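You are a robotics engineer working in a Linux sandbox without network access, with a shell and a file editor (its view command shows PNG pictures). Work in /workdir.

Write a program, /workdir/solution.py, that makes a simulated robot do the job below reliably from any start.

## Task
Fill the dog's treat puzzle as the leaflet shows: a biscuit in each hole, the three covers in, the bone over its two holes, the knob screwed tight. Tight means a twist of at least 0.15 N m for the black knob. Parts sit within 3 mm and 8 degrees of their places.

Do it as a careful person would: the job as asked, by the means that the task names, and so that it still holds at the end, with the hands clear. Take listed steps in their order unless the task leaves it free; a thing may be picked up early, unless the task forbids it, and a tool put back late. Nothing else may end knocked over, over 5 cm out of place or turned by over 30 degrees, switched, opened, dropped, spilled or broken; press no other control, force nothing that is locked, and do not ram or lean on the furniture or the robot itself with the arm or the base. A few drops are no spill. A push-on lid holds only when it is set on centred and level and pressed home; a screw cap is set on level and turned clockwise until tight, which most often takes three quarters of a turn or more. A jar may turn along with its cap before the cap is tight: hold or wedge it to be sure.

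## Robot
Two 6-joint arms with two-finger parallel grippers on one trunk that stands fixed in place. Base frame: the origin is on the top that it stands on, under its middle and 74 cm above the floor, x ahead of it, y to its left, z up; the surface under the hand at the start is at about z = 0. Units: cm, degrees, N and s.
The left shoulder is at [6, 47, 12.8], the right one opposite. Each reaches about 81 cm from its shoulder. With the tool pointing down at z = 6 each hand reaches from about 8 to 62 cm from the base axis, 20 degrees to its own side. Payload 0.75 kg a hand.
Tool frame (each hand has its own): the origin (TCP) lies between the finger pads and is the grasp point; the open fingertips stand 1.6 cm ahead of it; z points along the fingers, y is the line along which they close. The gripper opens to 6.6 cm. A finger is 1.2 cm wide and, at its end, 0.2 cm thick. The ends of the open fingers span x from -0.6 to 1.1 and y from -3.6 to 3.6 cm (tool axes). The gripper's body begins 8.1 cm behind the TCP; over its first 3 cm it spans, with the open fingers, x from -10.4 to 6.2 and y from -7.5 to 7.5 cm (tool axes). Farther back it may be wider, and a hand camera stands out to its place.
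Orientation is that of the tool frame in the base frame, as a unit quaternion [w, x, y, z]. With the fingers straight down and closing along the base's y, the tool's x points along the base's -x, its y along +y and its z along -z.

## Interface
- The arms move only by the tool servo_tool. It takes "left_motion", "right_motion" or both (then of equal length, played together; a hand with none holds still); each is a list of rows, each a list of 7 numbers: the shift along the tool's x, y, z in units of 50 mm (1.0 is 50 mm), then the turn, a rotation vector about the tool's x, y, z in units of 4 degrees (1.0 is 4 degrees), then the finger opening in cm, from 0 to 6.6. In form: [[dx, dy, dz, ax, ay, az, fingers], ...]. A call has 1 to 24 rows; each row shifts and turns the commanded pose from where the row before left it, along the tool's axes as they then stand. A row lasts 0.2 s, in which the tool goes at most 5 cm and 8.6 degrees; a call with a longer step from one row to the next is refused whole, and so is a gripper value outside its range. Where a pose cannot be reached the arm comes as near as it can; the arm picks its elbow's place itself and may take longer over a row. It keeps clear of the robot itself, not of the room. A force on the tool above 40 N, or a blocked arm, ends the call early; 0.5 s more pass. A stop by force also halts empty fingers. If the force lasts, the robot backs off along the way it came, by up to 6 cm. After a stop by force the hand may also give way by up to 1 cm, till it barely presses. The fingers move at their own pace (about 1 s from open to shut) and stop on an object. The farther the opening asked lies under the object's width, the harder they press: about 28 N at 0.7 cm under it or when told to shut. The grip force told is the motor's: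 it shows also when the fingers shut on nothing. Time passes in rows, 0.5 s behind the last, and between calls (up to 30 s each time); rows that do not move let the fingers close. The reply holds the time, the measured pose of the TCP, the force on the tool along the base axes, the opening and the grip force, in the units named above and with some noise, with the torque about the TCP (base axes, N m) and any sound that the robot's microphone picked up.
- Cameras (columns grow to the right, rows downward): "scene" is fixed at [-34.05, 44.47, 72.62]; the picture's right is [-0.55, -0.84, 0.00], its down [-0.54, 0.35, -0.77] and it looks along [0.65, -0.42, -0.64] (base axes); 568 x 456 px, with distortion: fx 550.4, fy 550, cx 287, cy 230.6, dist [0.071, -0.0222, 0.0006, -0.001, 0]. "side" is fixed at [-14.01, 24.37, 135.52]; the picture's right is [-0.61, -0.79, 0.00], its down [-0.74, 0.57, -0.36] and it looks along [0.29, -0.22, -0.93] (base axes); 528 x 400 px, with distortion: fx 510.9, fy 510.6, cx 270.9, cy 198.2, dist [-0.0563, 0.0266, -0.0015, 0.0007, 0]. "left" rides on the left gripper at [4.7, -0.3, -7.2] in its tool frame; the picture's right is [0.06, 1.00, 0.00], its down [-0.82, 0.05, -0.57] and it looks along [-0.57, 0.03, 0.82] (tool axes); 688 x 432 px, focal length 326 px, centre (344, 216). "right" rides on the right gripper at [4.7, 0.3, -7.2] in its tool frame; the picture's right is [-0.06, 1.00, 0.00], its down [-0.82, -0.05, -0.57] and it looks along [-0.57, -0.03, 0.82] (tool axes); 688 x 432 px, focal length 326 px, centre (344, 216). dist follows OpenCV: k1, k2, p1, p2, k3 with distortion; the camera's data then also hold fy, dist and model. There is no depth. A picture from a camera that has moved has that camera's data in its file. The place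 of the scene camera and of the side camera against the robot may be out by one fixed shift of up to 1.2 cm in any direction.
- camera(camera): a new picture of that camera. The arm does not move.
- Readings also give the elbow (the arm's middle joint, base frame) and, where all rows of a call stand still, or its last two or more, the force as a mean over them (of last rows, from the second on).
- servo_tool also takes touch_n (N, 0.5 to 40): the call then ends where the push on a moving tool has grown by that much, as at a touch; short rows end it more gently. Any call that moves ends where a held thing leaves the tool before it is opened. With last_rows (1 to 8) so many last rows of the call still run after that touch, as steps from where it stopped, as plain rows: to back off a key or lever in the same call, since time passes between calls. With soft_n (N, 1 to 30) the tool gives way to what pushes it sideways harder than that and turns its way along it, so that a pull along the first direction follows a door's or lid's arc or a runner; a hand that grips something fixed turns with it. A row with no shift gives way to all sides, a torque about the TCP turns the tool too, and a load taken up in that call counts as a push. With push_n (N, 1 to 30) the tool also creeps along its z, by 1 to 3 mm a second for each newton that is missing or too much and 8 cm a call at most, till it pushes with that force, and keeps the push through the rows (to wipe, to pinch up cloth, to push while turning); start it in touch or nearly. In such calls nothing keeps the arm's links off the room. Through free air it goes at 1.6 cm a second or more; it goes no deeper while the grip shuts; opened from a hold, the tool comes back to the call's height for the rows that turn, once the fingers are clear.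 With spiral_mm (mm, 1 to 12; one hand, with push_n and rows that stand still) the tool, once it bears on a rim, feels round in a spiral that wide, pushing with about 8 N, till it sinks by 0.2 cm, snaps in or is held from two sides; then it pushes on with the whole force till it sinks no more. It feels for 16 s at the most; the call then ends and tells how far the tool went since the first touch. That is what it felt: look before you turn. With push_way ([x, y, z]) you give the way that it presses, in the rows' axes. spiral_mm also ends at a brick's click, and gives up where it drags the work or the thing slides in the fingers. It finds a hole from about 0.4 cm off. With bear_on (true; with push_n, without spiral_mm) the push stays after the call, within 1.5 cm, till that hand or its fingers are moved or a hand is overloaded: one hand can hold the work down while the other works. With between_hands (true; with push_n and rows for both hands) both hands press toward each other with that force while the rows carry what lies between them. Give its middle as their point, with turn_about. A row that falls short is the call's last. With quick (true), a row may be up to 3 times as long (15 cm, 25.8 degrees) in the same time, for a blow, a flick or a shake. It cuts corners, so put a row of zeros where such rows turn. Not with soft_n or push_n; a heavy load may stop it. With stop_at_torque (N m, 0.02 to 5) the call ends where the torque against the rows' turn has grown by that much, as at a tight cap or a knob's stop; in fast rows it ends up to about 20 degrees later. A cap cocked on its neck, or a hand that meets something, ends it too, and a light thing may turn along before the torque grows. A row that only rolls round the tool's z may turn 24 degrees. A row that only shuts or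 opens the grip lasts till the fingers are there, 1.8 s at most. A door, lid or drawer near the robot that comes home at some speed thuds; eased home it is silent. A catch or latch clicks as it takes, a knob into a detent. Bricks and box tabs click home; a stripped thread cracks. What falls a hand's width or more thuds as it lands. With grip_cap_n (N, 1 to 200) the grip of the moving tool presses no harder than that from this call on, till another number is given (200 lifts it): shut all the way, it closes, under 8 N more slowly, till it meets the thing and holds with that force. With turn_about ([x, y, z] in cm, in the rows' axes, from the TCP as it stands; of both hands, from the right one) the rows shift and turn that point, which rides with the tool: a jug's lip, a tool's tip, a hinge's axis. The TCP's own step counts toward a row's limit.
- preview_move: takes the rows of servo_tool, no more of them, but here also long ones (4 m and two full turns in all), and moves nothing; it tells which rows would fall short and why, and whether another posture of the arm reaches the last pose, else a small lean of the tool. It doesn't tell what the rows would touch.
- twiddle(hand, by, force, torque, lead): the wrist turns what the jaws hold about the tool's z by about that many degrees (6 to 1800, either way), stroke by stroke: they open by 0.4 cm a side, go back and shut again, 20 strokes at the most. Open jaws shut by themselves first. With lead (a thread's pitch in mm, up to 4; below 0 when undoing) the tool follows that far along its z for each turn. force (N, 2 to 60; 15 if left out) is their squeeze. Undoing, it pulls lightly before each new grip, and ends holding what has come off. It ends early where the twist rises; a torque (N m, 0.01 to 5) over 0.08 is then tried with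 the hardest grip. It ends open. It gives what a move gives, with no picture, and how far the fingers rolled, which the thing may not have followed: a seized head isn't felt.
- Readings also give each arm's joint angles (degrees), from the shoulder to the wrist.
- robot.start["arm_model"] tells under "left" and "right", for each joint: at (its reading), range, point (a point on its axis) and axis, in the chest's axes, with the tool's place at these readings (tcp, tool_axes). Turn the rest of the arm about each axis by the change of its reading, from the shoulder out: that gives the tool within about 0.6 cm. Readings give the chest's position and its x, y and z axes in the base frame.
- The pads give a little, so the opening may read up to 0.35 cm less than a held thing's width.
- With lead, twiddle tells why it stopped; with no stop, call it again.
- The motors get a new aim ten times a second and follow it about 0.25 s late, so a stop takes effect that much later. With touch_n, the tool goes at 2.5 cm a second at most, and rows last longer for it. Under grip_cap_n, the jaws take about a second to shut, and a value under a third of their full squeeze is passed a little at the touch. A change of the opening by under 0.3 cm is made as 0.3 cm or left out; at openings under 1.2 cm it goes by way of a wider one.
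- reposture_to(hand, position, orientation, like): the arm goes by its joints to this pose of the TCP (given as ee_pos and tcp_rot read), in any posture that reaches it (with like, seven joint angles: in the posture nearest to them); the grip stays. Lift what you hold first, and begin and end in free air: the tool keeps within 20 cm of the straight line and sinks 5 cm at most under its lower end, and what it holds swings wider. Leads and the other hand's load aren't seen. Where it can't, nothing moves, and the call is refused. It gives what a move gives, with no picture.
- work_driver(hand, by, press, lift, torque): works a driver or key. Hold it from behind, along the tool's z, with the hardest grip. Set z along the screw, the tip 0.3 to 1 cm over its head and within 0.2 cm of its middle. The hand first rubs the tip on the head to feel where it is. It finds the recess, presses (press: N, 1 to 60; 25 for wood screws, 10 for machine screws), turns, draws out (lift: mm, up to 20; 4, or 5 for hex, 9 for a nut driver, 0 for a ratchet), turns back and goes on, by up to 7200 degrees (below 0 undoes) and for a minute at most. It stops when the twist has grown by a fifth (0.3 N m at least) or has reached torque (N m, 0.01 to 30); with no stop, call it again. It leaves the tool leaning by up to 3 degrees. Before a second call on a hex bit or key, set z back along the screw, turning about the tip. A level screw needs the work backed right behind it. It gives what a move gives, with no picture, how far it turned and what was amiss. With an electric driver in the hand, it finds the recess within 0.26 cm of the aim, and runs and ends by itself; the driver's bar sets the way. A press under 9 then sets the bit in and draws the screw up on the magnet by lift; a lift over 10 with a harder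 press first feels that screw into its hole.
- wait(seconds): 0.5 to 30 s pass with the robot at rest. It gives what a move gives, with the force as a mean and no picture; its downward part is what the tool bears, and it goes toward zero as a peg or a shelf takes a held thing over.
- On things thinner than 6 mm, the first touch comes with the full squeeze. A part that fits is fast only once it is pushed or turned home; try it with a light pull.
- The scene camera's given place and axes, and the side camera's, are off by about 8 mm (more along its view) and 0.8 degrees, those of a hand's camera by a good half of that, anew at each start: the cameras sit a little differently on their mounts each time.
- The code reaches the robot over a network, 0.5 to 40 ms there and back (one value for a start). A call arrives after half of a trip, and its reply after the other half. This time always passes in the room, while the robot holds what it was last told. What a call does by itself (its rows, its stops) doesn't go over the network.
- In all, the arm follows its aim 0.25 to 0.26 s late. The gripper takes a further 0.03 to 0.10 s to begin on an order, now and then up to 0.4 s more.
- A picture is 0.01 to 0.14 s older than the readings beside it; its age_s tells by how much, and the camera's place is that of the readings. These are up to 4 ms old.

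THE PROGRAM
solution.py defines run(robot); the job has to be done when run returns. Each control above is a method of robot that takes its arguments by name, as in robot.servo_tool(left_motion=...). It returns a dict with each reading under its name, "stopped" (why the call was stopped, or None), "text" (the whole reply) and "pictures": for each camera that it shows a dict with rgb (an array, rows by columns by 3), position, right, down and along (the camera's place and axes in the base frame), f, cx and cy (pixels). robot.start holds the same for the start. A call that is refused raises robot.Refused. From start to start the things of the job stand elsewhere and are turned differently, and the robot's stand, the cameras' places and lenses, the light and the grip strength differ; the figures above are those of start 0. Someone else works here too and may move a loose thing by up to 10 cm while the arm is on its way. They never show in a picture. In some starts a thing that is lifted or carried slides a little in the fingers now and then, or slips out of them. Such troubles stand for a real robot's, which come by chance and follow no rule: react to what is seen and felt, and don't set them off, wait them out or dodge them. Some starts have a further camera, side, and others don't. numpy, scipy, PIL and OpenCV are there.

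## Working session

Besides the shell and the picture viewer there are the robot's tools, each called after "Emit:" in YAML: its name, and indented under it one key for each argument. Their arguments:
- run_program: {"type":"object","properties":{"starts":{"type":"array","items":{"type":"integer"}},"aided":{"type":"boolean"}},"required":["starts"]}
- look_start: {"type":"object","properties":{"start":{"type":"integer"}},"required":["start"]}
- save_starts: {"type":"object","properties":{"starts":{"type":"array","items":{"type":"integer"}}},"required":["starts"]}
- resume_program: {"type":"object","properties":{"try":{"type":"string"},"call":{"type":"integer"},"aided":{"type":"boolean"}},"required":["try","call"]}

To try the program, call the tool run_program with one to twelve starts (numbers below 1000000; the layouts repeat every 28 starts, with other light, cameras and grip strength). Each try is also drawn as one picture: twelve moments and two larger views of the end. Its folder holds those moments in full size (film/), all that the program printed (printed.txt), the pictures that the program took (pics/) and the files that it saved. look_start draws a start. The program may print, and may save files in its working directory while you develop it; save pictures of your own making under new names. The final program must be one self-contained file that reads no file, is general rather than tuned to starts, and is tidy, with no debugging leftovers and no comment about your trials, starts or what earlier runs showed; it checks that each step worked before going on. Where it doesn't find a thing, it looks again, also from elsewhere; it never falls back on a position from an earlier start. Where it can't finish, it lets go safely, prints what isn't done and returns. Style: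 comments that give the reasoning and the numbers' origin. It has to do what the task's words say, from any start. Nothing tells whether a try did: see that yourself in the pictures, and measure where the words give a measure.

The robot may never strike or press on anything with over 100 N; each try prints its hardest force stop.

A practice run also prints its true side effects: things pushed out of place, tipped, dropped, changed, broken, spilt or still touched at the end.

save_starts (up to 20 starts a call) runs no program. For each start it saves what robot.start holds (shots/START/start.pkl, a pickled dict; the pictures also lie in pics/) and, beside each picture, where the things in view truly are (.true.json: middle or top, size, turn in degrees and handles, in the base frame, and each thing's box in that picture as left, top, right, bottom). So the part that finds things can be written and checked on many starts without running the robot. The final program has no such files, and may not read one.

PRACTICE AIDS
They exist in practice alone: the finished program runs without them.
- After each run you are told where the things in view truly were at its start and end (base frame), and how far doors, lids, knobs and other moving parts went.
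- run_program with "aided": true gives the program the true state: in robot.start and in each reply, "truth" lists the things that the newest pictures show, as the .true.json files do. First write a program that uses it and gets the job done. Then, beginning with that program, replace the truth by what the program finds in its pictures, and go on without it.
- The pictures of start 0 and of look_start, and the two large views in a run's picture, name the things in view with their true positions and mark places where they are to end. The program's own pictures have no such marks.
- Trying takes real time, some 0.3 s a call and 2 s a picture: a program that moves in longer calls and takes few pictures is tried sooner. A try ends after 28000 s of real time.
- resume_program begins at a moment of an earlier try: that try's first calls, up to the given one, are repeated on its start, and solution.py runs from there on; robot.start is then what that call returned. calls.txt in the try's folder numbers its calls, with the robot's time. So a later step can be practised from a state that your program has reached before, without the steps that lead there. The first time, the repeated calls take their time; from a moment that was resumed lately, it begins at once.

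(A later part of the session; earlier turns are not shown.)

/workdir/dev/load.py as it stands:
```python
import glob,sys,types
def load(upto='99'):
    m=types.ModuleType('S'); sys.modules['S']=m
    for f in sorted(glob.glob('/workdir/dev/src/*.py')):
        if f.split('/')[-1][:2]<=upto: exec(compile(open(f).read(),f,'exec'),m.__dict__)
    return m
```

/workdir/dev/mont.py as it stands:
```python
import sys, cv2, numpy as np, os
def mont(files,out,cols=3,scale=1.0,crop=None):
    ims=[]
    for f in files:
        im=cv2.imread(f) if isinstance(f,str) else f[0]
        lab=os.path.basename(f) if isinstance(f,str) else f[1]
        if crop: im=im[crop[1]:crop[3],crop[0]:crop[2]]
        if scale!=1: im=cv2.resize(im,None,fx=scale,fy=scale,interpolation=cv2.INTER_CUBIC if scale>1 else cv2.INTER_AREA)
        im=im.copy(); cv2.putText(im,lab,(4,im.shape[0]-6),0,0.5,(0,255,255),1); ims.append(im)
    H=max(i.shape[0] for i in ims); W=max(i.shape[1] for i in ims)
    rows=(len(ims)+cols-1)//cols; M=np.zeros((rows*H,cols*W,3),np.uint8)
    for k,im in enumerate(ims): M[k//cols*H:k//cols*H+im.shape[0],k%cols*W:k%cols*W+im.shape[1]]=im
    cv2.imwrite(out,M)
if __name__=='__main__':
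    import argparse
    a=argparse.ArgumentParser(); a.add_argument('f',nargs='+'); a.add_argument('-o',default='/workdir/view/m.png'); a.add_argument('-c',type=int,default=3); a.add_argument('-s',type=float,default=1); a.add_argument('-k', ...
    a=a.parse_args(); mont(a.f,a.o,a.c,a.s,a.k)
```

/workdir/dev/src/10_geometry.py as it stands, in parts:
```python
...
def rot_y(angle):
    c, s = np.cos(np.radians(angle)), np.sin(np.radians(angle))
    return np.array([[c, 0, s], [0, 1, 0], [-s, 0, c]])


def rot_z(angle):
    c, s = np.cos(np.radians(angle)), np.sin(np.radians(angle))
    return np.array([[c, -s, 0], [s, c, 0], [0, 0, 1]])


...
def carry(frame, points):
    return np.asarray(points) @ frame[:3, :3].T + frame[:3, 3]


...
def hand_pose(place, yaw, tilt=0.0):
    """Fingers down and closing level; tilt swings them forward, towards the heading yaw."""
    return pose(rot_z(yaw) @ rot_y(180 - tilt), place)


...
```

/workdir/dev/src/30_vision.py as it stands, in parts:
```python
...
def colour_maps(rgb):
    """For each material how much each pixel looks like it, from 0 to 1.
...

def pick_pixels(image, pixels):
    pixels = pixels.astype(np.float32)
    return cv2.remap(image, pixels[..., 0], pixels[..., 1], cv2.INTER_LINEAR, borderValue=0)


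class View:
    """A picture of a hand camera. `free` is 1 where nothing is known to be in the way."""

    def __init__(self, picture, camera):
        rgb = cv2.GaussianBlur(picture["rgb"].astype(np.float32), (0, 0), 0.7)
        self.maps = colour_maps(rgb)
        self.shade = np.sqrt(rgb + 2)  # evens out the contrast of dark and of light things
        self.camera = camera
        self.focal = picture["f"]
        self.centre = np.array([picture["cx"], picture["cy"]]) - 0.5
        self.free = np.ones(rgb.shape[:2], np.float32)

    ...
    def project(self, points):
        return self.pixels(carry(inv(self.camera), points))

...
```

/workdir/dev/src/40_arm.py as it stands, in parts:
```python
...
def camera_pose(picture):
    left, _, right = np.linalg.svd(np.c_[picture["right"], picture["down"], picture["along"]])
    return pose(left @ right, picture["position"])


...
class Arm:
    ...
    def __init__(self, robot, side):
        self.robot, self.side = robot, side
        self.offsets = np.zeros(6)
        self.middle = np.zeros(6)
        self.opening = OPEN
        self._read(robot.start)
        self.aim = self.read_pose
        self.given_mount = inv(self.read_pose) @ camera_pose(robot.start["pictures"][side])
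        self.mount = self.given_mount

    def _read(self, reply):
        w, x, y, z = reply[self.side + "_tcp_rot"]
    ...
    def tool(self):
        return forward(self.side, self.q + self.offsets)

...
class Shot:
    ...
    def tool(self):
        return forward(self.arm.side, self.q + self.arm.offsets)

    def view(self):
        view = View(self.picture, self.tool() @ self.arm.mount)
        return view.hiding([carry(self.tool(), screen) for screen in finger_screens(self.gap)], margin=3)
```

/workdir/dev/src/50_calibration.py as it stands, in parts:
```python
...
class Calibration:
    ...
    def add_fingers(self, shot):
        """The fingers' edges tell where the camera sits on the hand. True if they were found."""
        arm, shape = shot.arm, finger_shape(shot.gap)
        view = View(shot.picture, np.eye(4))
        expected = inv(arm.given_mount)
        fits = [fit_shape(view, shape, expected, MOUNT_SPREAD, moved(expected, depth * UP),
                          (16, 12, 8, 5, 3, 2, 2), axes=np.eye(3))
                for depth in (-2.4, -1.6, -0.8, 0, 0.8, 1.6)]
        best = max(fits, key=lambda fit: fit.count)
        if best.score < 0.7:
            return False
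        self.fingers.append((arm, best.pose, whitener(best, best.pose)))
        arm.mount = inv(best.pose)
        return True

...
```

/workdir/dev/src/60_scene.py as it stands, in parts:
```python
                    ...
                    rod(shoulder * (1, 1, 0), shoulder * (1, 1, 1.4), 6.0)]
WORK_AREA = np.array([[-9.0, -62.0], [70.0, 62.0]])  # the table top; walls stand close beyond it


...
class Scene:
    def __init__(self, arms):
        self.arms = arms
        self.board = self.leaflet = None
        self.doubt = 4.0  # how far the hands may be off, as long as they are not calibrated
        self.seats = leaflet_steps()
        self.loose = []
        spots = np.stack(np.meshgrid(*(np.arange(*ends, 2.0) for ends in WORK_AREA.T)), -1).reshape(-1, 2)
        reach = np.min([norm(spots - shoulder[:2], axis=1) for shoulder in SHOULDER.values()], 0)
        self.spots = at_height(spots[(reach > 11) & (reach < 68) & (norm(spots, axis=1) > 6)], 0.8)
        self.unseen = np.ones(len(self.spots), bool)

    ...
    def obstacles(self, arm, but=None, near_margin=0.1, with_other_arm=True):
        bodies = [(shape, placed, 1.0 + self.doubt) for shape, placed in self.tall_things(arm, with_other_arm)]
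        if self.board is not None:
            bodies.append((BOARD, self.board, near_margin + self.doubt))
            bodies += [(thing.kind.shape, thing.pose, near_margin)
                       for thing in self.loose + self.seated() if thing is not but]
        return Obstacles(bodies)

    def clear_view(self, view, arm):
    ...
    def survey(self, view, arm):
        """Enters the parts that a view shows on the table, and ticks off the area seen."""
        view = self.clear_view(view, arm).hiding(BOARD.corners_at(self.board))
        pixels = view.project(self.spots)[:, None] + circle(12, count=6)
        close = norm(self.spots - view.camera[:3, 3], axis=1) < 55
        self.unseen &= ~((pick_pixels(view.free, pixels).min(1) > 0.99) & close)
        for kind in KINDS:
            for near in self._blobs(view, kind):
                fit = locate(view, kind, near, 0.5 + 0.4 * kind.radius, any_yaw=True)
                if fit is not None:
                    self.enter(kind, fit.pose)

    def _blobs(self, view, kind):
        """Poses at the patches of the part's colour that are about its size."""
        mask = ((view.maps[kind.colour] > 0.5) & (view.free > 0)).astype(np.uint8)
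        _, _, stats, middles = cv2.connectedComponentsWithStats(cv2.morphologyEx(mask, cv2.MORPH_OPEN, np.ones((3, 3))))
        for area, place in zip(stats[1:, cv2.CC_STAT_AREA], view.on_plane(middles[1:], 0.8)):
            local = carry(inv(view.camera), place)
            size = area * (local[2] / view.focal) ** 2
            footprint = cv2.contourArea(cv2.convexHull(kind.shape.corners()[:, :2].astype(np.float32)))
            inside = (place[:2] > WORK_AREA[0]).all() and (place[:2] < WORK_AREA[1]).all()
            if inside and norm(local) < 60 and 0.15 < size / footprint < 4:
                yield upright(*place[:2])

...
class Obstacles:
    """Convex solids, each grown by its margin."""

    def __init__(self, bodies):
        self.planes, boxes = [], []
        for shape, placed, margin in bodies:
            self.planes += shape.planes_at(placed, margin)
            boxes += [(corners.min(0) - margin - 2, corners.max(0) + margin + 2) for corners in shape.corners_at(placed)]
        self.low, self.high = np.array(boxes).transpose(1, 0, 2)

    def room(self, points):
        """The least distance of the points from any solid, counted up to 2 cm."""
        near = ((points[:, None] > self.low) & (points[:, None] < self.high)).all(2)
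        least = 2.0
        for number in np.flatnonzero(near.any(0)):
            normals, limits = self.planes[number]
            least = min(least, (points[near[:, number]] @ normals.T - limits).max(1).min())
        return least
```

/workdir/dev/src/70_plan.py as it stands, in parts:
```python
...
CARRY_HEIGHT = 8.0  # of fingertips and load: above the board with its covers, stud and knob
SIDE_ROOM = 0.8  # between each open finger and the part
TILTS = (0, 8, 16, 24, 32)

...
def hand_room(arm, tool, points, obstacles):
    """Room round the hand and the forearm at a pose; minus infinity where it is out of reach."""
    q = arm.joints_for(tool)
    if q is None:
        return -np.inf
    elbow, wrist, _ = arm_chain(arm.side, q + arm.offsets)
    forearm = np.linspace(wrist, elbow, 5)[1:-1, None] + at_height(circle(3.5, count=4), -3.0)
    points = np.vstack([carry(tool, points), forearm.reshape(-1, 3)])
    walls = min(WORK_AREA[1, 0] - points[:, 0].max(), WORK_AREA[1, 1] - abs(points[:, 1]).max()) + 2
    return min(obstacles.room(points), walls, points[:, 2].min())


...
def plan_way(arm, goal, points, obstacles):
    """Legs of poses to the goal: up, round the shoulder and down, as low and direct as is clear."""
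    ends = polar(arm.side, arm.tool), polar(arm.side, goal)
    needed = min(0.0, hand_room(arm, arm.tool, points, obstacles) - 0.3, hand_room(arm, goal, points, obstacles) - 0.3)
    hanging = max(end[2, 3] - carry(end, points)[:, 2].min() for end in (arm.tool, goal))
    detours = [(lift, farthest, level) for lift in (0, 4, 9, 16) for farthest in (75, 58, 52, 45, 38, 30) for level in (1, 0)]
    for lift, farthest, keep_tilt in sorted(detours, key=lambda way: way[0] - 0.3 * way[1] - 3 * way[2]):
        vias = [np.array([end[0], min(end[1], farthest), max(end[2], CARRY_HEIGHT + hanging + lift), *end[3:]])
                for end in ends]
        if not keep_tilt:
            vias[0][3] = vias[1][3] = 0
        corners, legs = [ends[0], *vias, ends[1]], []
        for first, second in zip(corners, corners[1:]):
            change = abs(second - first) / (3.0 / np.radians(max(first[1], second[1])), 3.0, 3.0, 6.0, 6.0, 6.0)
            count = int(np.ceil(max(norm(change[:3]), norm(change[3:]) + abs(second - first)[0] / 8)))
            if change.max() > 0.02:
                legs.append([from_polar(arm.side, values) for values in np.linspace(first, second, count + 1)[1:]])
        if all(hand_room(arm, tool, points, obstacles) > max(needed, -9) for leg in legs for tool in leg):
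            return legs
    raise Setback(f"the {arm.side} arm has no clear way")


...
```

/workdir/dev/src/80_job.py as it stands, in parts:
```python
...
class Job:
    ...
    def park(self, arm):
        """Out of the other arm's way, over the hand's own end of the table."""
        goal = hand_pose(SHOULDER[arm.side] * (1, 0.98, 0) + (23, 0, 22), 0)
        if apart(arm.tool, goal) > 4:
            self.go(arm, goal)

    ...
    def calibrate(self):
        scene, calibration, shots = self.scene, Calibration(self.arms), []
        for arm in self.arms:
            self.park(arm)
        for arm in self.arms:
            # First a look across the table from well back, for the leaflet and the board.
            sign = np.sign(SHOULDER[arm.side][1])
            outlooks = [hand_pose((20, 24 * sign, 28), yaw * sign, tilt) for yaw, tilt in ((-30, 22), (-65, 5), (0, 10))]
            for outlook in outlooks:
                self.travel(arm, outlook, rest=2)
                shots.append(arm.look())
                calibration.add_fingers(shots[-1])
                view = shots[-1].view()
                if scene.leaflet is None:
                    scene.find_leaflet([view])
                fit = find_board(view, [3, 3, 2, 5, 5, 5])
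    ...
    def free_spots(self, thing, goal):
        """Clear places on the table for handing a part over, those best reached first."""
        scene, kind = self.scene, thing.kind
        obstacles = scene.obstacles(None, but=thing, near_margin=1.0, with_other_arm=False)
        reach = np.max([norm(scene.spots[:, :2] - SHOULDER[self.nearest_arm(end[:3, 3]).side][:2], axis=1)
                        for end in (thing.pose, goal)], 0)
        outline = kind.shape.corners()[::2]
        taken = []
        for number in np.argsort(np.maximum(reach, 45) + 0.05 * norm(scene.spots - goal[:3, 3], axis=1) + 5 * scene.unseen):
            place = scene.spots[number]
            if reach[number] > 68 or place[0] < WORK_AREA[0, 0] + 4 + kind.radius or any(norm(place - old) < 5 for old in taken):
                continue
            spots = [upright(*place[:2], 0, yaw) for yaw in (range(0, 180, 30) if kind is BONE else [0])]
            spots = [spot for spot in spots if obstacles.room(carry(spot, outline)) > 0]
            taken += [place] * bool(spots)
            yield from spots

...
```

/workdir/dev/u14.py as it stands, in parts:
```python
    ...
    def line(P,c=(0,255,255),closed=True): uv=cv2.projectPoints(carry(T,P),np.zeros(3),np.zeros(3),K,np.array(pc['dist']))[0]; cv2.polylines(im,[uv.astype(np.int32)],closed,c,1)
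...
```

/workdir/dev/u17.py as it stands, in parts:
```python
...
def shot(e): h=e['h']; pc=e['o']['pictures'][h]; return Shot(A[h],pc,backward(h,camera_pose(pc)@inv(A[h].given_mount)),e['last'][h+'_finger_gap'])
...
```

View /workdir/runs/009_start1/film.png

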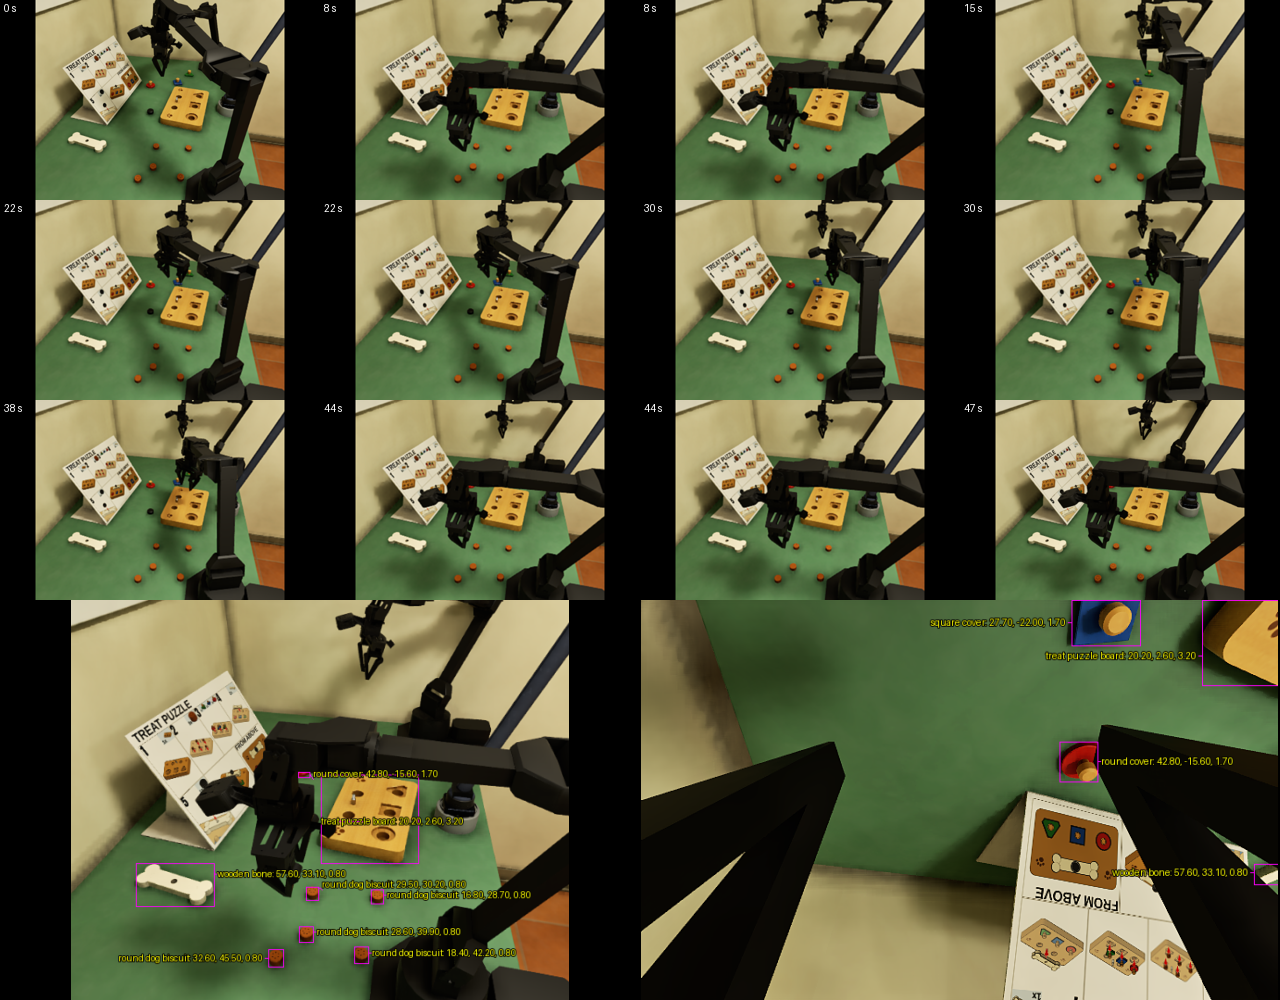

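```bash
cd /workdir/dev; cat > v1.py <<'E'
import pickle,sys,numpy as np
from load import load
S=load()
np.set_printoptions(precision=1,suppress=True,linewidth=200)
st,log=pickle.load(open('/workdir/runs/009_start1/rec.pkl','rb'))
for i,(n,k,o) in enumerate(log):
    if n=='servo_tool': print(i+1,list(k)[0][:1],len(list(k.values())[0]),o['left_ee_pos'],o['right_ee_pos'],o['right_elbow'],o['right_joint angles'],o['right_force'])
import json
for t in st['truth']: print(t['name'],t['centre'],t['size'])
E
python v1.py
```

```text
1 l 14 [28.9, 46.01, 21.96] [33.98, -8.88, 22.07] [16.7, -32.4, 37.49] [53.7, 25.1, 0.0, 56.1, 0.1, 100.2, 53.1] [0.9, -0.3, -0.4]
2 r 17 [28.8, 46.03, 21.89] [28.82, -46.06, 21.92] [-1.2, -47.18, 42.49] [1.4, -24.9, 0.0, 116.1, 1.0, 88.6, 1.4] [6.1, 0.7, 2.6]
3 l 15 [19.87, 24.04, 27.98] [28.75, -46.09, 21.88] [-1.29, -47.2, 42.48] [1.4, -25.0, 0.0, 116.3, 1.0, 88.6, 1.3] [5.2, 1.1, 2.6]
5 l 10 [18.11, 6.1, 26.2] [28.71, -46.1, 21.85] [-1.29, -47.2, 42.48] [1.4, -25.1, 0.0, 116.4, 1.0, 88.6, 1.3] [4.7, 1.2, 1.9]
7 l 7 [14.15, 11.07, 22.95] [28.69, -46.12, 21.83] [-1.29, -47.2, 42.48] [1.3, -25.1, 0.0, 116.4, 1.0, 88.6, 1.3] [4.2, 1.3, 1.7]
9 l 18 [25.42, 10.95, 22.72] [28.66, -46.13, 21.82] [-1.29, -47.2, 42.48] [1.3, -25.1, 0.0, 116.5, 1.0, 88.6, 1.3] [3.3, 1.2, 0.3]
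11 l 13 [19.69, 1.01, 19.85] [28.64, -46.14, 21.81] [-1.41, -47.2, 42.49] [1.3, -25.2, 0.0, 116.5, 1.0, 88.6, 1.3] [3.5, 1.2, 0.3]
13 l 18 [18.1, 2.6, 17.85] [28.58, -46.12, 21.79] [-1.41, -47.2, 42.49] [1.3, -25.2, 0.0, 116.5, 1.0, 88.7, 1.2] [2.7, 0.7, 1.0]
15 l 15 [18.04, 7.99, 14.94] [28.57, -46.13, 21.79] [-1.41, -47.2, 42.49] [1.2, -25.2, 0.0, 116.6, 1.0, 88.7, 1.2] [2.7, 1.6, 0.1]
17 l 14 [20.63, 2.86, 14.66] [28.56, -46.13, 21.79] [-1.41, -47.2, 42.49] [1.2, -25.2, 0.0, 116.6, 1.1, 88.7, 1.2] [1.1, 0.1, 0.6]
19 l 2 [20.6, 2.83, 14.67] [28.55, -46.14, 21.79] [-1.41, -47.2, 42.49] [1.2, -25.2, 0.0, 116.6, 1.1, 88.7, 1.2] [1.7, 0.8, 0.2]
21 l 21 [29.11, 45.15, 22.23] [28.54, -46.14, 21.79] [-1.41, -47.2, 42.49] [1.2, -25.3, 0.0, 116.6, 1.1, 88.7, 1.2] [1.7, 0.9, -0.6]
22 r 15 [29.04, 45.18, 22.2] [27.34, -34.18, 25.13] [-1.5, -52.0, 42.0] [33.7, -28.3, 0.0, 113.3, -3.4, 83.6, 19.0] [-1.6, -0.9, 0.1]
treat puzzle board [20.2, 2.6, 3.2] [29.0, 19.0, 6.4]
round dog biscuit [29.5, 30.2, 0.8] [2.4, 2.4, 1.5]
round dog biscuit [28.6, 39.9, 0.8] [2.4, 2.4, 1.5]
round dog biscuit [18.4, 42.2, 0.8] [2.4, 2.4, 1.5]
round dog biscuit [16.8, 28.7, 0.8] [2.4, 2.4, 1.5]
round dog biscuit [32.6, 45.5, 0.8] [2.4, 2.4, 1.5]
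round cover [42.8, -15.6, 1.7] [5.2, 5.2, 3.4]
square cover [27.7, -22.0, 1.7] [4.8, 4.8, 3.4]
triangle cover [21.7, -34.0, 1.7] [5.7, 5.0, 3.4]
wooden bone [57.6, 33.1, 0.8] [15.8, 5.4, 1.6]
black knob [37.0, 9.3, 1.1] [3.2, 3.2, 2.1]
leaflet [61.3, -0.2, 13.3] [42.0, 19.3, 26.5]
```

```bash
cd /workdir; ls runs/009_start1/film runs/009_start1/pics shots/1/pics; cat runs/009_start1/calls.txt | tail -3; cat runs/009_start1/printed.txt | tail; python dev/mont.py shots/1/pics/*scene.png shots/0/pics/*side.png shots/0/pics/*scene.png -c 3 -o view/m1.png
```

```text
runs/009_start1/film:
00_0s.png
01_8s.png
02_8s.png
03_15s.png
04_22s.png
05_22s.png
06_30s.png
07_30s.png
08_38s.png
09_44s.png
10_44s.png
11_47s.png

runs/009_start1/pics:
000_left.json
000_left.png
000_right.json
000_right.png
000_scene.json
000_scene.png
000_side.json
000_side.png
005_left.json
005_left.png
008_left.json
008_left.png
010_left.json
010_left.png
013_left.json
013_left.png
015_left.json
015_left.png
018_left.json
018_left.png
020_left.json
020_left.png
023_left.json
023_left.png
025_left.json
025_left.png

shots/1/pics:
000_left.json
000_left.png
000_left.true.json
000_right.json
000_right.png
000_right.true.json
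000_scene.json
000_scene.png
000_scene.true.json
000_side.json
000_side.png
000_side.true.json
20 39.6 s camera
21 44.5 s servo_tool
22 46.8 s servo_tool
```

```bash
cd /workdir; python - <<'E'
import sys; sys.path.insert(0,'dev')
from mont import mont
import cv2,numpy as np
g=lambda f:(255*(cv2.imread(f)/255.)**.65).astype(np.uint8)
mont([(g('runs/009_start1/film/11_47s.png'),'end'),(g('shots/1/pics/000_side.png'),'side1'),(g('runs/009_start1/film/01_8s.png'),'8s'),(g('shots/0/pics/000_scene.png'),'scene0')],'view/m1.png',2,1.1)
E
```

```text
(no output)
```

View /workdir/view/m1.png

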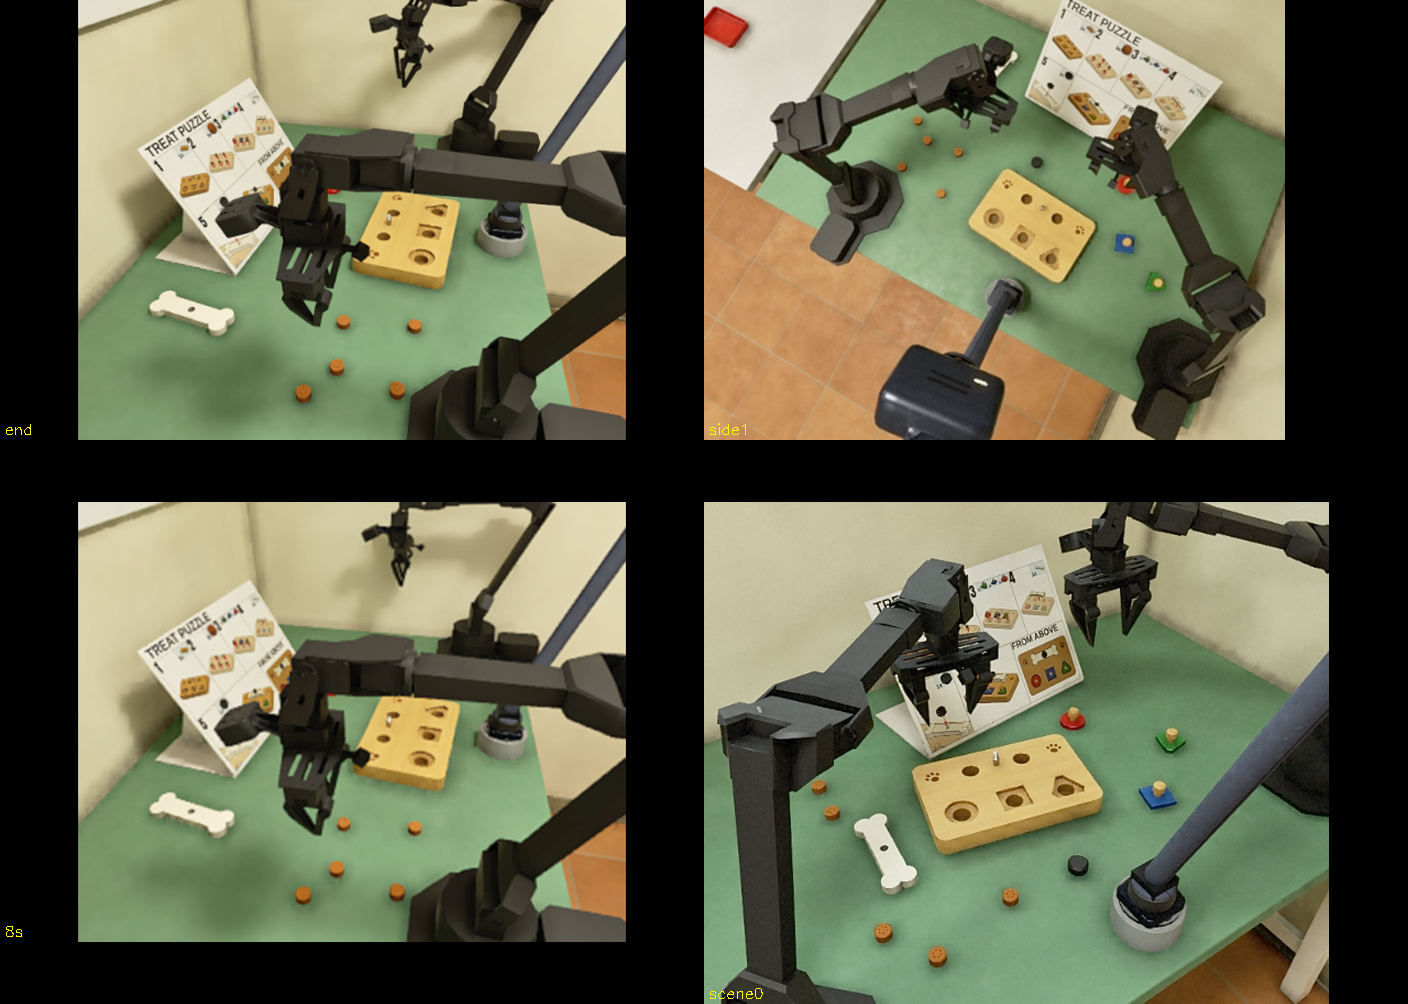

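```bash
cd /workdir/dev; cat > v2.py <<'E'
import pickle,sys,numpy as np,cv2
from load import load
from mont import mont
S=load()
ims=[]
xs=np.arange(95,-25,-.75); ys=np.arange(90,-90,-.75)
G=np.stack(np.meshgrid(xs,ys,indexing='ij'),-1); P=np.c_[G.reshape(-1,2),np.zeros(G.size//2)]
for n in range(28):
    st=pickle.load(open(f'/workdir/shots/{n}/start.pkl','rb'))
    out=np.zeros((len(xs),len(ys),3),np.uint8)
    for c in ('scene','side'):
        if c not in st['pictures']: continue
        p=st['pictures'][c]; L=S.carry(np.linalg.inv(S.camera_pose(p)),P)
        K=np.array([[p['f'],0,p['cx']],[0,p.get('fy',p['f']),p['cy']],[0,0,1]])
        px=cv2.projectPoints(L,np.zeros(3),np.zeros(3),K,np.array(p.get('dist',[0]*5),float))[0].reshape(len(xs),len(ys),2).astype(np.float32)
        px[((abs(L[:,:2]/L[:,2:])>.8).any(1)|(L[:,2]<0)).reshape(len(xs),len(ys))]=-9
        w=cv2.remap(p['rgb'][...,::-1].copy(),px[...,0],px[...,1],1); m=w.sum(2)>0
        out[m]=w[m]
    for y in (-60,60): cv2.line(out,(int((90-y)/.75),0),(int((90-y)/.75),200),(0,0,255),1)
    cv2.line(out,(0,int(25/.75)),(300,int(25/.75)),(0,0,255),1)
    ims.append((out,str(n)))
mont(ims,'/workdir/view/m1.png',6)
E
python v2.py
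```

```text
(no output)
```

View /workdir/view/m1.png

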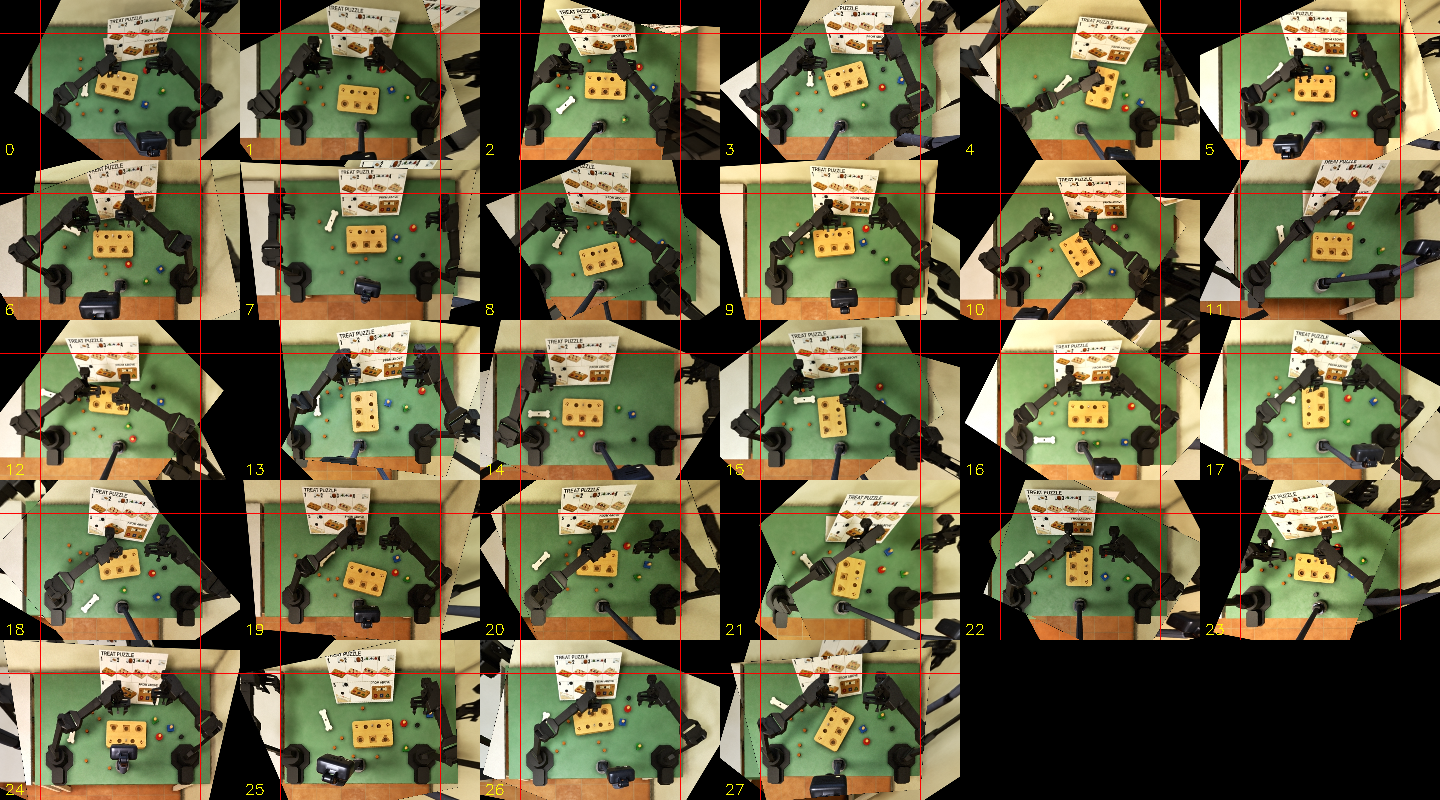

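```bash
cd /workdir/dev; cat > v3.py <<'E'
import pickle,sys,numpy as np,cv2
from load import load
S=load()
xs=np.arange(95,-25,-.5); ys=np.arange(90,-90,-.5)
G=np.stack(np.meshgrid(xs,ys,indexing='ij'),-1); P=np.c_[G.reshape(-1,2),np.zeros(G.size//2)]
for n in range(40):
    st=pickle.load(open(f'/workdir/shots/{n}/start.pkl','rb')); res=[]
    for c in ('scene','side'):
        if c not in st['pictures']: continue
        p=st['pictures'][c]; L=S.carry(np.linalg.inv(S.camera_pose(p)),P)
        K=np.array([[p['f'],0,p['cx']],[0,p.get('fy',p['f']),p['cy']],[0,0,1]])
        px=cv2.projectPoints(L,np.zeros(3),np.zeros(3),K,np.array(p.get('dist',[0]*5),float))[0].reshape(len(xs),len(ys),2).astype(np.float32)
        px[((abs(L[:,:2]/L[:,2:])>.8).any(1)|(L[:,2]<0)).reshape(len(xs),len(ys))]=-9
        t=cv2.remap(S.colour_maps(p['rgb'].astype(np.float32))['table'],px[...,0],px[...,1],1)>.6
        t=cv2.morphologyEx(t.astype(np.uint8),cv2.MORPH_OPEN,np.ones((5,5)))>0
        k,lab,stt,_=cv2.connectedComponentsWithStats(t.astype(np.uint8)); t=np.isin(lab,[i for i in range(1,k) if stt[i,4]>300])
        g=G[t]; res.append((g[:,1].min(),g[:,1].max(),g[:,0].min(),g[:,0].max()))
    r=np.array(res); print(n,'y %.0f %.0f x %.0f %.0f'%(r[:,0].min(),r[:,1].max(),r[:,2].min(),r[:,3].max()),'R',st['right_ee_pos'],'ymin',min(t['centre'][1] for t in __import__('json').load(open(f'/workdir/shots/{n}/pics/000_scene.true.json'))['things']) if 0 else '')
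E
python v3.py | paste - - 
```

```text
0 y -64 66 x -9 75 R [31.57, -15.91, 27.48] ymin 	1 y -56 75 x -8 77 R [33.99, -8.87, 22.08] ymin 
2 y -72 54 x -8 78 R [35.64, -21.74, 22.24] ymin 	3 y -71 60 x -9 78 R [41.41, -30.22, 22.17] ymin 
4 y -70 61 x -9 77 R [35.67, -35.92, 28.1] ymin 	5 y -60 73 x -10 76 R [34.81, -30.65, 29.81] ymin 
6 y -60 73 x -6 78 R [34.4, -7.06, 21.9] ymin 	7 y -73 62 x -6 80 R [26.97, -40.7, 33.92] ymin 
8 y -72 62 x -10 78 R [31.39, -16.02, 22.24] ymin 	9 y -62 70 x -8 77 R [35.24, -22.4, 22.13] ymin 
10 y -70 62 x -8 76 R [31.35, -16.12, 22.23] ymin 	11 y -70 62 x -10 77 R [30.04, -29.16, 32.93] ymin 
12 y -61 71 x -8 76 R [27.24, -9.42, 26.28] ymin 	13 y -72 58 x -8 78 R [28.79, -30.42, 32.21] ymin 
14 y -55 78 x -14 72 R [39.5, -46.94, 20.21] ymin 	15 y -66 66 x -8 76 R [27.09, -9.74, 27.83] ymin 
16 y -72 59 x -13 74 R [32.46, -13.69, 22.02] ymin 	17 y -62 70 x -8 77 R [33.12, -11.88, 22.14] ymin 
18 y -62 71 x -8 79 R [32.66, -13.32, 25.1] ymin 	19 y -60 72 x -8 78 R [30.61, -17.67, 29.28] ymin 
20 y -65 70 x -8 78 R [33.05, -12.17, 26.41] ymin 	21 y -74 60 x -8 76 R [31.38, -27.67, 30.71] ymin 
22 y -65 66 x -8 78 R [30.87, -17.2, 25.17] ymin 	23 y -58 70 x -10 77 R [32.78, -12.86, 22.09] ymin 
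24 y -67 66 x -13 74 R [33.9, -24.44, 22.32] ymin 	25 y -73 56 x -12 72 R [26.95, -38.93, 25.72] ymin 
26 y -62 73 x -8 76 R [37.19, -25.68, 22.22] ymin 	27 y -59 72 x -9 78 R [28.76, -20.65, 30.31] ymin 
28 y -65 68 x -9 77 R [27.42, -8.84, 26.24] ymin 	29 y -56 76 x -6 78 R [34.48, -6.65, 22.06] ymin 
30 y -72 59 x -7 78 R [30.05, -18.65, 27.83] ymin 	31 y -75 58 x -8 78 R [29.52, -19.49, 28.99] ymin 
32 y -70 64 x -10 77 R [31.02, -36.57, 25.18] ymin 	33 y -62 71 x -8 78 R [29.44, -19.67, 28.98] ymin 
34 y -60 73 x -9 78 R [32.77, -12.81, 22.06] ymin 	35 y -72 60 x -8 77 R [29.92, -45.72, 27.48] ymin 
36 y -72 60 x -8 77 R [29.87, -18.97, 30.44] ymin 	37 y -60 72 x -8 77 R [31.13, -16.65, 25.0] ymin 
38 y -70 63 x -8 79 R [36.01, -21.07, 22.27] ymin 	39 y -70 63 x -8 79 R [39.6, -42.44, 28.4] ymin 
```

```bash
cd /workdir/dev
cat > v4.py <<'E'
import pickle,sys,numpy as np,cv2
from load import load
S=load(); R=[]
for n in range(40):
    st=pickle.load(open(f'/workdir/shots/{n}/start.pkl','rb'))
    for c in ('left','right'):
        rgb=cv2.GaussianBlur(st['pictures'][c]['rgb'].astype(np.float32),(0,0),1); l=np.log(rgb+8); r=l[...,0]-l[...,1]; b=l[...,2]-l[...,1]
        m=(r<-.08)&(b<-.15)&(rgb.max(2)>50)&(r>-.7)
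        R.append((np.median(r[m]),np.median(b[m]),np.median(rgb[...,1][m]),m.mean()))
R=np.array(R); print(np.percentile(R,[0,5,25,50,75,95,100],axis=0).round(2))
E
python v4.py
```

```text
[[ -0.41  -0.59  95.51   0.22]
 [ -0.37  -0.55  98.82   0.26]
 [ -0.31  -0.51 115.85   0.32]
 [ -0.29  -0.47 123.25   0.36]
 [ -0.26  -0.43 136.73   0.42]
 [ -0.22  -0.35 153.81   0.46]
 [ -0.17  -0.33 158.52   0.49]]
```

```bash
cd /workdir/dev/src; python - <<'E'
import re
def sub(f,a,b):
    s=open(f).read(); assert s.count(a)==1,(f,a,s.count(a)); open(f,'w').write(s.replace(a,b))
sub('30_vision.py','''def pick_pixels(''','''def white_balance(picture):
    """Gains that take a camera's colour cast out, going by the green of the table."""
    log = np.log(cv2.GaussianBlur(picture["rgb"].astype(np.float32), (0, 0), 1) + 8)
    red, blue = log[..., 0] - log[..., 1], log[..., 2] - log[..., 1]
    green = (red < -0.08) & (red > -0.7) & (blue < -0.15) & (log[..., 1] > 4)
    if green.mean() < 0.03:
        return np.ones(3, np.float32)
    return np.exp([-0.29 - np.median(red[green]), 0, -0.47 - np.median(blue[green])]).astype(np.float32)


def pick_pixels(''')
sub('30_vision.py','''    def __init__(self, picture, camera):
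        rgb = cv2.GaussianBlur(picture["rgb"].astype(np.float32), (0, 0), 0.7)''','''    def __init__(self, picture, camera, balance):
        rgb = cv2.GaussianBlur(picture["rgb"] * balance, (0, 0), 0.7)''')
sub('40_arm.py','''        self.mount = self.given_mount
''','''        self.mount = self.given_mount
        self.balance = white_balance(robot.start["pictures"][side])
''')
sub('40_arm.py','View(self.picture, self.tool() @ self.arm.mount)','View(self.picture, self.tool() @ self.arm.mount, self.arm.balance)')
sub('50_calibration.py','View(shot.picture, np.eye(4))','View(shot.picture, np.eye(4), arm.balance)')
sub('60_scene.py','''WORK_AREA = np.array([[-9.0, -62.0], [70.0, 62.0]])  # the table top; walls stand close beyond it
''','''
# Walls stand close beyond the table top. It is sure to cover the first area, which ends with the
# arms' feet, and is taken to go on towards the second only as far as it has been seen to.
SURE_AREA = np.array([[-6.0, -55.0], [70.0, 55.0]])
WIDEST_AREA = np.array([[-14.0, -80.0], [80.0, 80.0]])


def ground_grid(area, cell):
    return np.stack(np.meshgrid(*(np.arange(*ends, cell) for ends in area.T), indexing="ij"), -1)
''')
sub('60_scene.py','''        spots = np.stack(np.meshgrid(*(np.arange(*ends, 2.0) for ends in WORK_AREA.T)), -1).reshape(-1, 2)
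''','''        self.area = SURE_AREA.copy()
        spots = ground_grid(SURE_AREA + ((-2, -10), (0, 10)), 2.0).reshape(-1, 2)
''')
sub('60_scene.py','''        return Obstacles(bodies)
''','''        return Obstacles(bodies, self.area)
''')
sub('60_scene.py','''        for kind in KINDS:
            for near in self._blobs''','''        self._widen_area(view)
        for kind in KINDS:
            for near in self._blobs''')
sub('60_scene.py','''    def _blobs(self''','''    def _widen_area(self, view):
        grid = ground_grid(WIDEST_AREA, 1.0)
        ground = np.dstack([grid, np.zeros(grid.shape[:2])])
        green = pick_pixels(view.maps["table"] * view.free, view.project(ground)) > 0.95
        green &= norm(ground - view.camera[:3, 3], axis=2) < 2.5 * view.camera[2, 3]  # not at a grazing angle
        green = cv2.morphologyEx(green.astype(np.uint8), cv2.MORPH_OPEN, np.ones((7, 7))) > 0
        known = np.vstack([self.area, grid[green]])
        self.area = np.array([known.min(0), known.max(0)])

    def _blobs(self''')
sub('60_scene.py','(place[:2] > WORK_AREA[0]).all() and (place[:2] < WORK_AREA[1]).all()','(place[:2] > self.area[0] - 2).all() and (place[:2] < self.area[1] + 2).all()')
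sub('60_scene.py','''    """Convex solids, each grown by its margin."""

    def __init__(self, bodies):
        self.planes, boxes = [], []
''','''    """Convex solids, each grown by its margin, the table, and the walls round the area."""

    def __init__(self, bodies, area):
        self.area, self.planes, boxes = area, [], []
''')
sub('60_scene.py','''        least = 2.0
''','''        # The walls stand ahead and to the right, 2 to 3 cm beyond the table's edges.
        least = min(2.0, self.area[1, 0] + 1 - points[:, 0].max(), points[:, 1].min() - self.area[0, 1] + 1)
''')
sub('70_plan.py','''    points = np.vstack([carry(tool, points), forearm.reshape(-1, 3)])
    walls = min(WORK_AREA[1, 0] - points[:, 0].max(), WORK_AREA[1, 1] - abs(points[:, 1]).max()) + 2
    return min(obstacles.room(points), walls, points[:, 2].min())''','''    housing = SHOULDER[arm.side] + ELBOW_CORNERS @ (rot_z(q[0]) @ rot_y(q[1])).T
    points = np.vstack([carry(tool, points), forearm.reshape(-1, 3), housing])
    return min(obstacles.room(points), points[:, 2].min())''')
sub('70_plan.py','''TILTS = (''','''ELBOW_CORNERS = np.array([[-2, 4.5, 32], [-2, -4.5, 32]])  # they stand out behind when the arm draws in
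TILTS = (''')
sub('70_plan.py','"""Room round the hand and the forearm at a pose;','"""Room round the hand and the arm at a pose;')
sub('70_plan.py','''    detours = [(lift, farthest, level) for lift in (0, 4, 9, 16) for farthest in (75, 58, 52, 45, 38, 30) for level in (1, 0)]
    for lift, farthest, keep_tilt in sorted(detours, key=lambda way: way[0] - 0.3 * way[1] - 3 * way[2]):
        vias = [np.array([end[0], min(end[1], farthest), max(end[2], CARRY_HEIGHT + hanging + lift), *end[3:]])
                for end in ends]''','''    detours = itertools.product((0, 4, 9, 16), ((0, 75), (0, 58), (30, 58), (0, 52), (36, 52), (0, 45), (36, 38), (0, 30)), (1, 0))
    for lift, span, keep_tilt in sorted(detours, key=lambda way: way[0] - 0.2 * np.ptp(way[1]) - 3 * way[2]):
        vias = [np.array([end[0], np.clip(end[1], *span), max(end[2], CARRY_HEIGHT + hanging + lift), *end[3:]])
                for end in ends]''')
sub('80_job.py','SHOULDER[arm.side] * (1, 0.98, 0) + (23, 0, 22), 0)','SHOULDER[arm.side] * (1, 0.94, 0) + (32, 0, 18), 0)')
sub('80_job.py','hand_pose((20, 24 * sign, 28)','hand_pose((26, 20 * sign, 26)')
sub('80_job.py','if reach[number] > 68 or place[0] < WORK_AREA[0, 0] + 4 + kind.radius or any(','inset = min((place[:2] - scene.area[0]).min(), (scene.area[1] - place[:2]).min())\n            if reach[number] > 68 or inset < 2 + kind.radius or any(')
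E
cat > /workdir/dev/ed.py <<'E'
def sub(f,a,b):
    f='/workdir/dev/src/'+[x for x in __import__('os').listdir('/workdir/dev/src') if x.startswith(str(f))][0]
    s=open(f).read(); assert s.count(a)==1,(f,a,s.count(a)); open(f,'w').write(s.replace(a,b))
E
cat /workdir/solution.py
```

```text
import sys
sys.path.insert(0,'/workdir/dev')
import harness
def run(robot): harness.main(robot)
```

Emit:
run_program:
  starts: [1]
  aided: true

```text
start 1: the program ran to its end; ended at 82 s after 42 calls; force stops 0; side effects: none; picture: runs/010_start1/film.png
truly, at the start (base frame, cm): treat puzzle board middle [20.2, 2.6, 3.2], turned -96.0 degrees; round dog biscuit middle [29.5, 30.2, 0.8], turned 17.0 degrees; round dog biscuit middle [28.6, 39.9, 0.8], turned 0.0 degrees; round dog biscuit middle [18.4, 42.2, 0.8], turned 154.0 degrees; round dog biscuit middle [16.8, 28.7, 0.8], turned 98.0 degrees; round dog biscuit middle [32.6, 45.5, 0.8], turned -79.0 degrees; round cover middle [42.8, -15.6, 1.7], turned -157.0 degrees; square cover middle [27.7, -22.0, 1.7], turned 19.0 degrees; triangle cover middle [21.7, -34.0, 1.7], turned -177.0 degrees; wooden bone middle [57.6, 33.1, 0.8], turned 169.0 degrees; black knob middle [37.0, 9.3, 1.1], turned 130.0 degrees; leaflet middle [61.3, -0.2, 13.3], turned -96.0 degrees
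truly, at the end (base frame, cm): treat puzzle board middle [20.2, 2.6, 3.2], turned -96.0 degrees; round dog biscuit middle [29.5, 30.2, 0.8], turned 17.0 degrees; round dog biscuit middle [28.6, 39.9, 0.8], turned 0.0 degrees; round dog biscuit middle [18.4, 42.2, 0.8], turned 154.0 degrees; round dog biscuit middle [16.8, 28.7, 0.8], turned 98.0 degrees; round dog biscuit middle [32.6, 45.5, 0.8], turned -79.0 degrees; round cover middle [42.8, -15.6, 1.7], turned -157.0 degrees; square cover middle [27.7, -22.0, 1.7], turned 19.0 degrees; triangle cover middle [21.7, -34.0, 1.7], turned -177.0 degrees; wooden bone middle [57.6, 33.1, 0.8], turned 169.0 degrees; black knob middle [37.0, 9.3, 1.1], turned 130.0 degrees; leaflet middle [61.3, -0.2, 13.3], turned -96.0 degrees
```

```bash
cd /workdir; cat runs/010_start1/out.txt | cut -c1-250
```

```text
#0 t0 calibrate 
#4    add_fingers _ -> True 
#4    find_leaflet (_) -> None [51.00 4.00 0.00|-8.0 0.0]
#6    add_fingers _ -> True 
#8    solve  -> [20.20 2.76 3.50|-95.8 0.0] n 2 cost 2.9
#10    solve  -> [20.33 2.71 3.50|-95.7 0.0] n 3 cost 5.1
#13    solve  -> [20.32 2.64 3.50|-95.7 0.0] n 4 cost 8.3
#15    solve  -> [20.29 2.68 3.50|-95.7 0.0] n 5 cost 9.2
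#17    solve  -> [20.27 2.71 3.50|-95.7 0.0] n 6 cost 12.2
#19    solve  -> [20.26 2.71 3.50|-95.6 0.0] n 7 cost 15.3
#21    solve  -> [20.25 2.71 3.50|-95.6 0.0] n 8 cost 15.9
#22    fingers 2.50 -> None gap 2.47
#23    add_fingers _ -> True 
#26    add_fingers _ -> True 
#28    solve  -> [19.71 2.54 3.50|-96.3 0.0] n 9 cost 20.0
#30    solve  -> [19.81 2.56 3.50|-96.1 0.0] n 10 cost 22.7
#32    solve  -> [19.77 2.55 3.50|-96.2 0.0] n 11 cost 24.4
#34    solve  -> [19.73 2.53 3.50|-96.2 0.0] n 12 cost 25.9
#36    solve  -> [19.73 2.53 3.50|-96.2 0.0] n 13 cost 26.9
#38    solve  -> [19.73 2.54 3.50|-96.2 0.0] n 14 cost 28.7
#40    solve  -> [19.69 2.52 3.50|-96.3 0.0] n 15 cost 32.5
#41    fingers 2.50 -> None gap 2.56
#42    add_fingers _ -> True 
#42    solve  -> [19.69 2.51 3.50|-96.3 0.0] n 15 cost 34.3
#42    find_leaflet (_ _ _ _ _ _) -> None [52.00 2.00 0.00|-8.0 0.0]
#42    new bone [57.08 32.78 0.18|-10.9 0.6]
#42    new knob [36.59 9.12 -0.10|0.0 0.2]
#42    new biscuit [27.13 -24.38 0.01|0.0 0.0]
#42    new biscuit [43.30 -18.02 0.00|0.0 0.0]
#42    new round cover [42.30 -15.86 -0.15|0.0 0.2]
#42    new square cover [27.01 -21.99 -0.01|18.6 0.2]
#42    new biscuit [29.23 30.08 -0.17|0.0 0.0]
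#42    new biscuit [20.44 -37.04 0.04|0.0 0.1]
#42    new biscuit [43.94 -15.03 -0.14|-0.0 0.1]
#42    new biscuit [16.43 28.63 -0.08|-0.0 0.1]
#42    new biscuit [18.12 42.13 -0.04|0.0 0.1]
#42    new biscuit [28.31 39.80 -0.03|-0.0 0.1]
#42    new biscuit [32.41 45.47 -0.09|-0.0 0.2]
#42 t82 search biscuit [19.69  2.51  3.5 ]
#42 SETBACK in plan: no arm can bring the biscuit to its place
Traceback (most recent call last):
  File "/workdir/dev/harness.py", line 80, in main
    try: job.run()
         ~~~~~~~^^
  File "/workdir/dev/src/80_job.py", line 330, in run
    self.fill(seat)
    ~~~~~~~~~^^^^^^
  File "/workdir/dev/src/80_job.py", line 320, in fill
    thing, move, spot = self.plan(seat)
                        ~~~~~~~~~^^^^^^
  File "/workdir/dev/harness.py", line 51, in g
    try: r=f(*a,**k)
           ~^^^^^^^^
  File "/workdir/dev/src/80_job.py", line 314, in plan
    raise Setback(f"no arm can bring the {kind.name} to its place")
S.Setback: no arm can bring the biscuit to its place
calls 42 pics 19 wall 106 cpu 24
```

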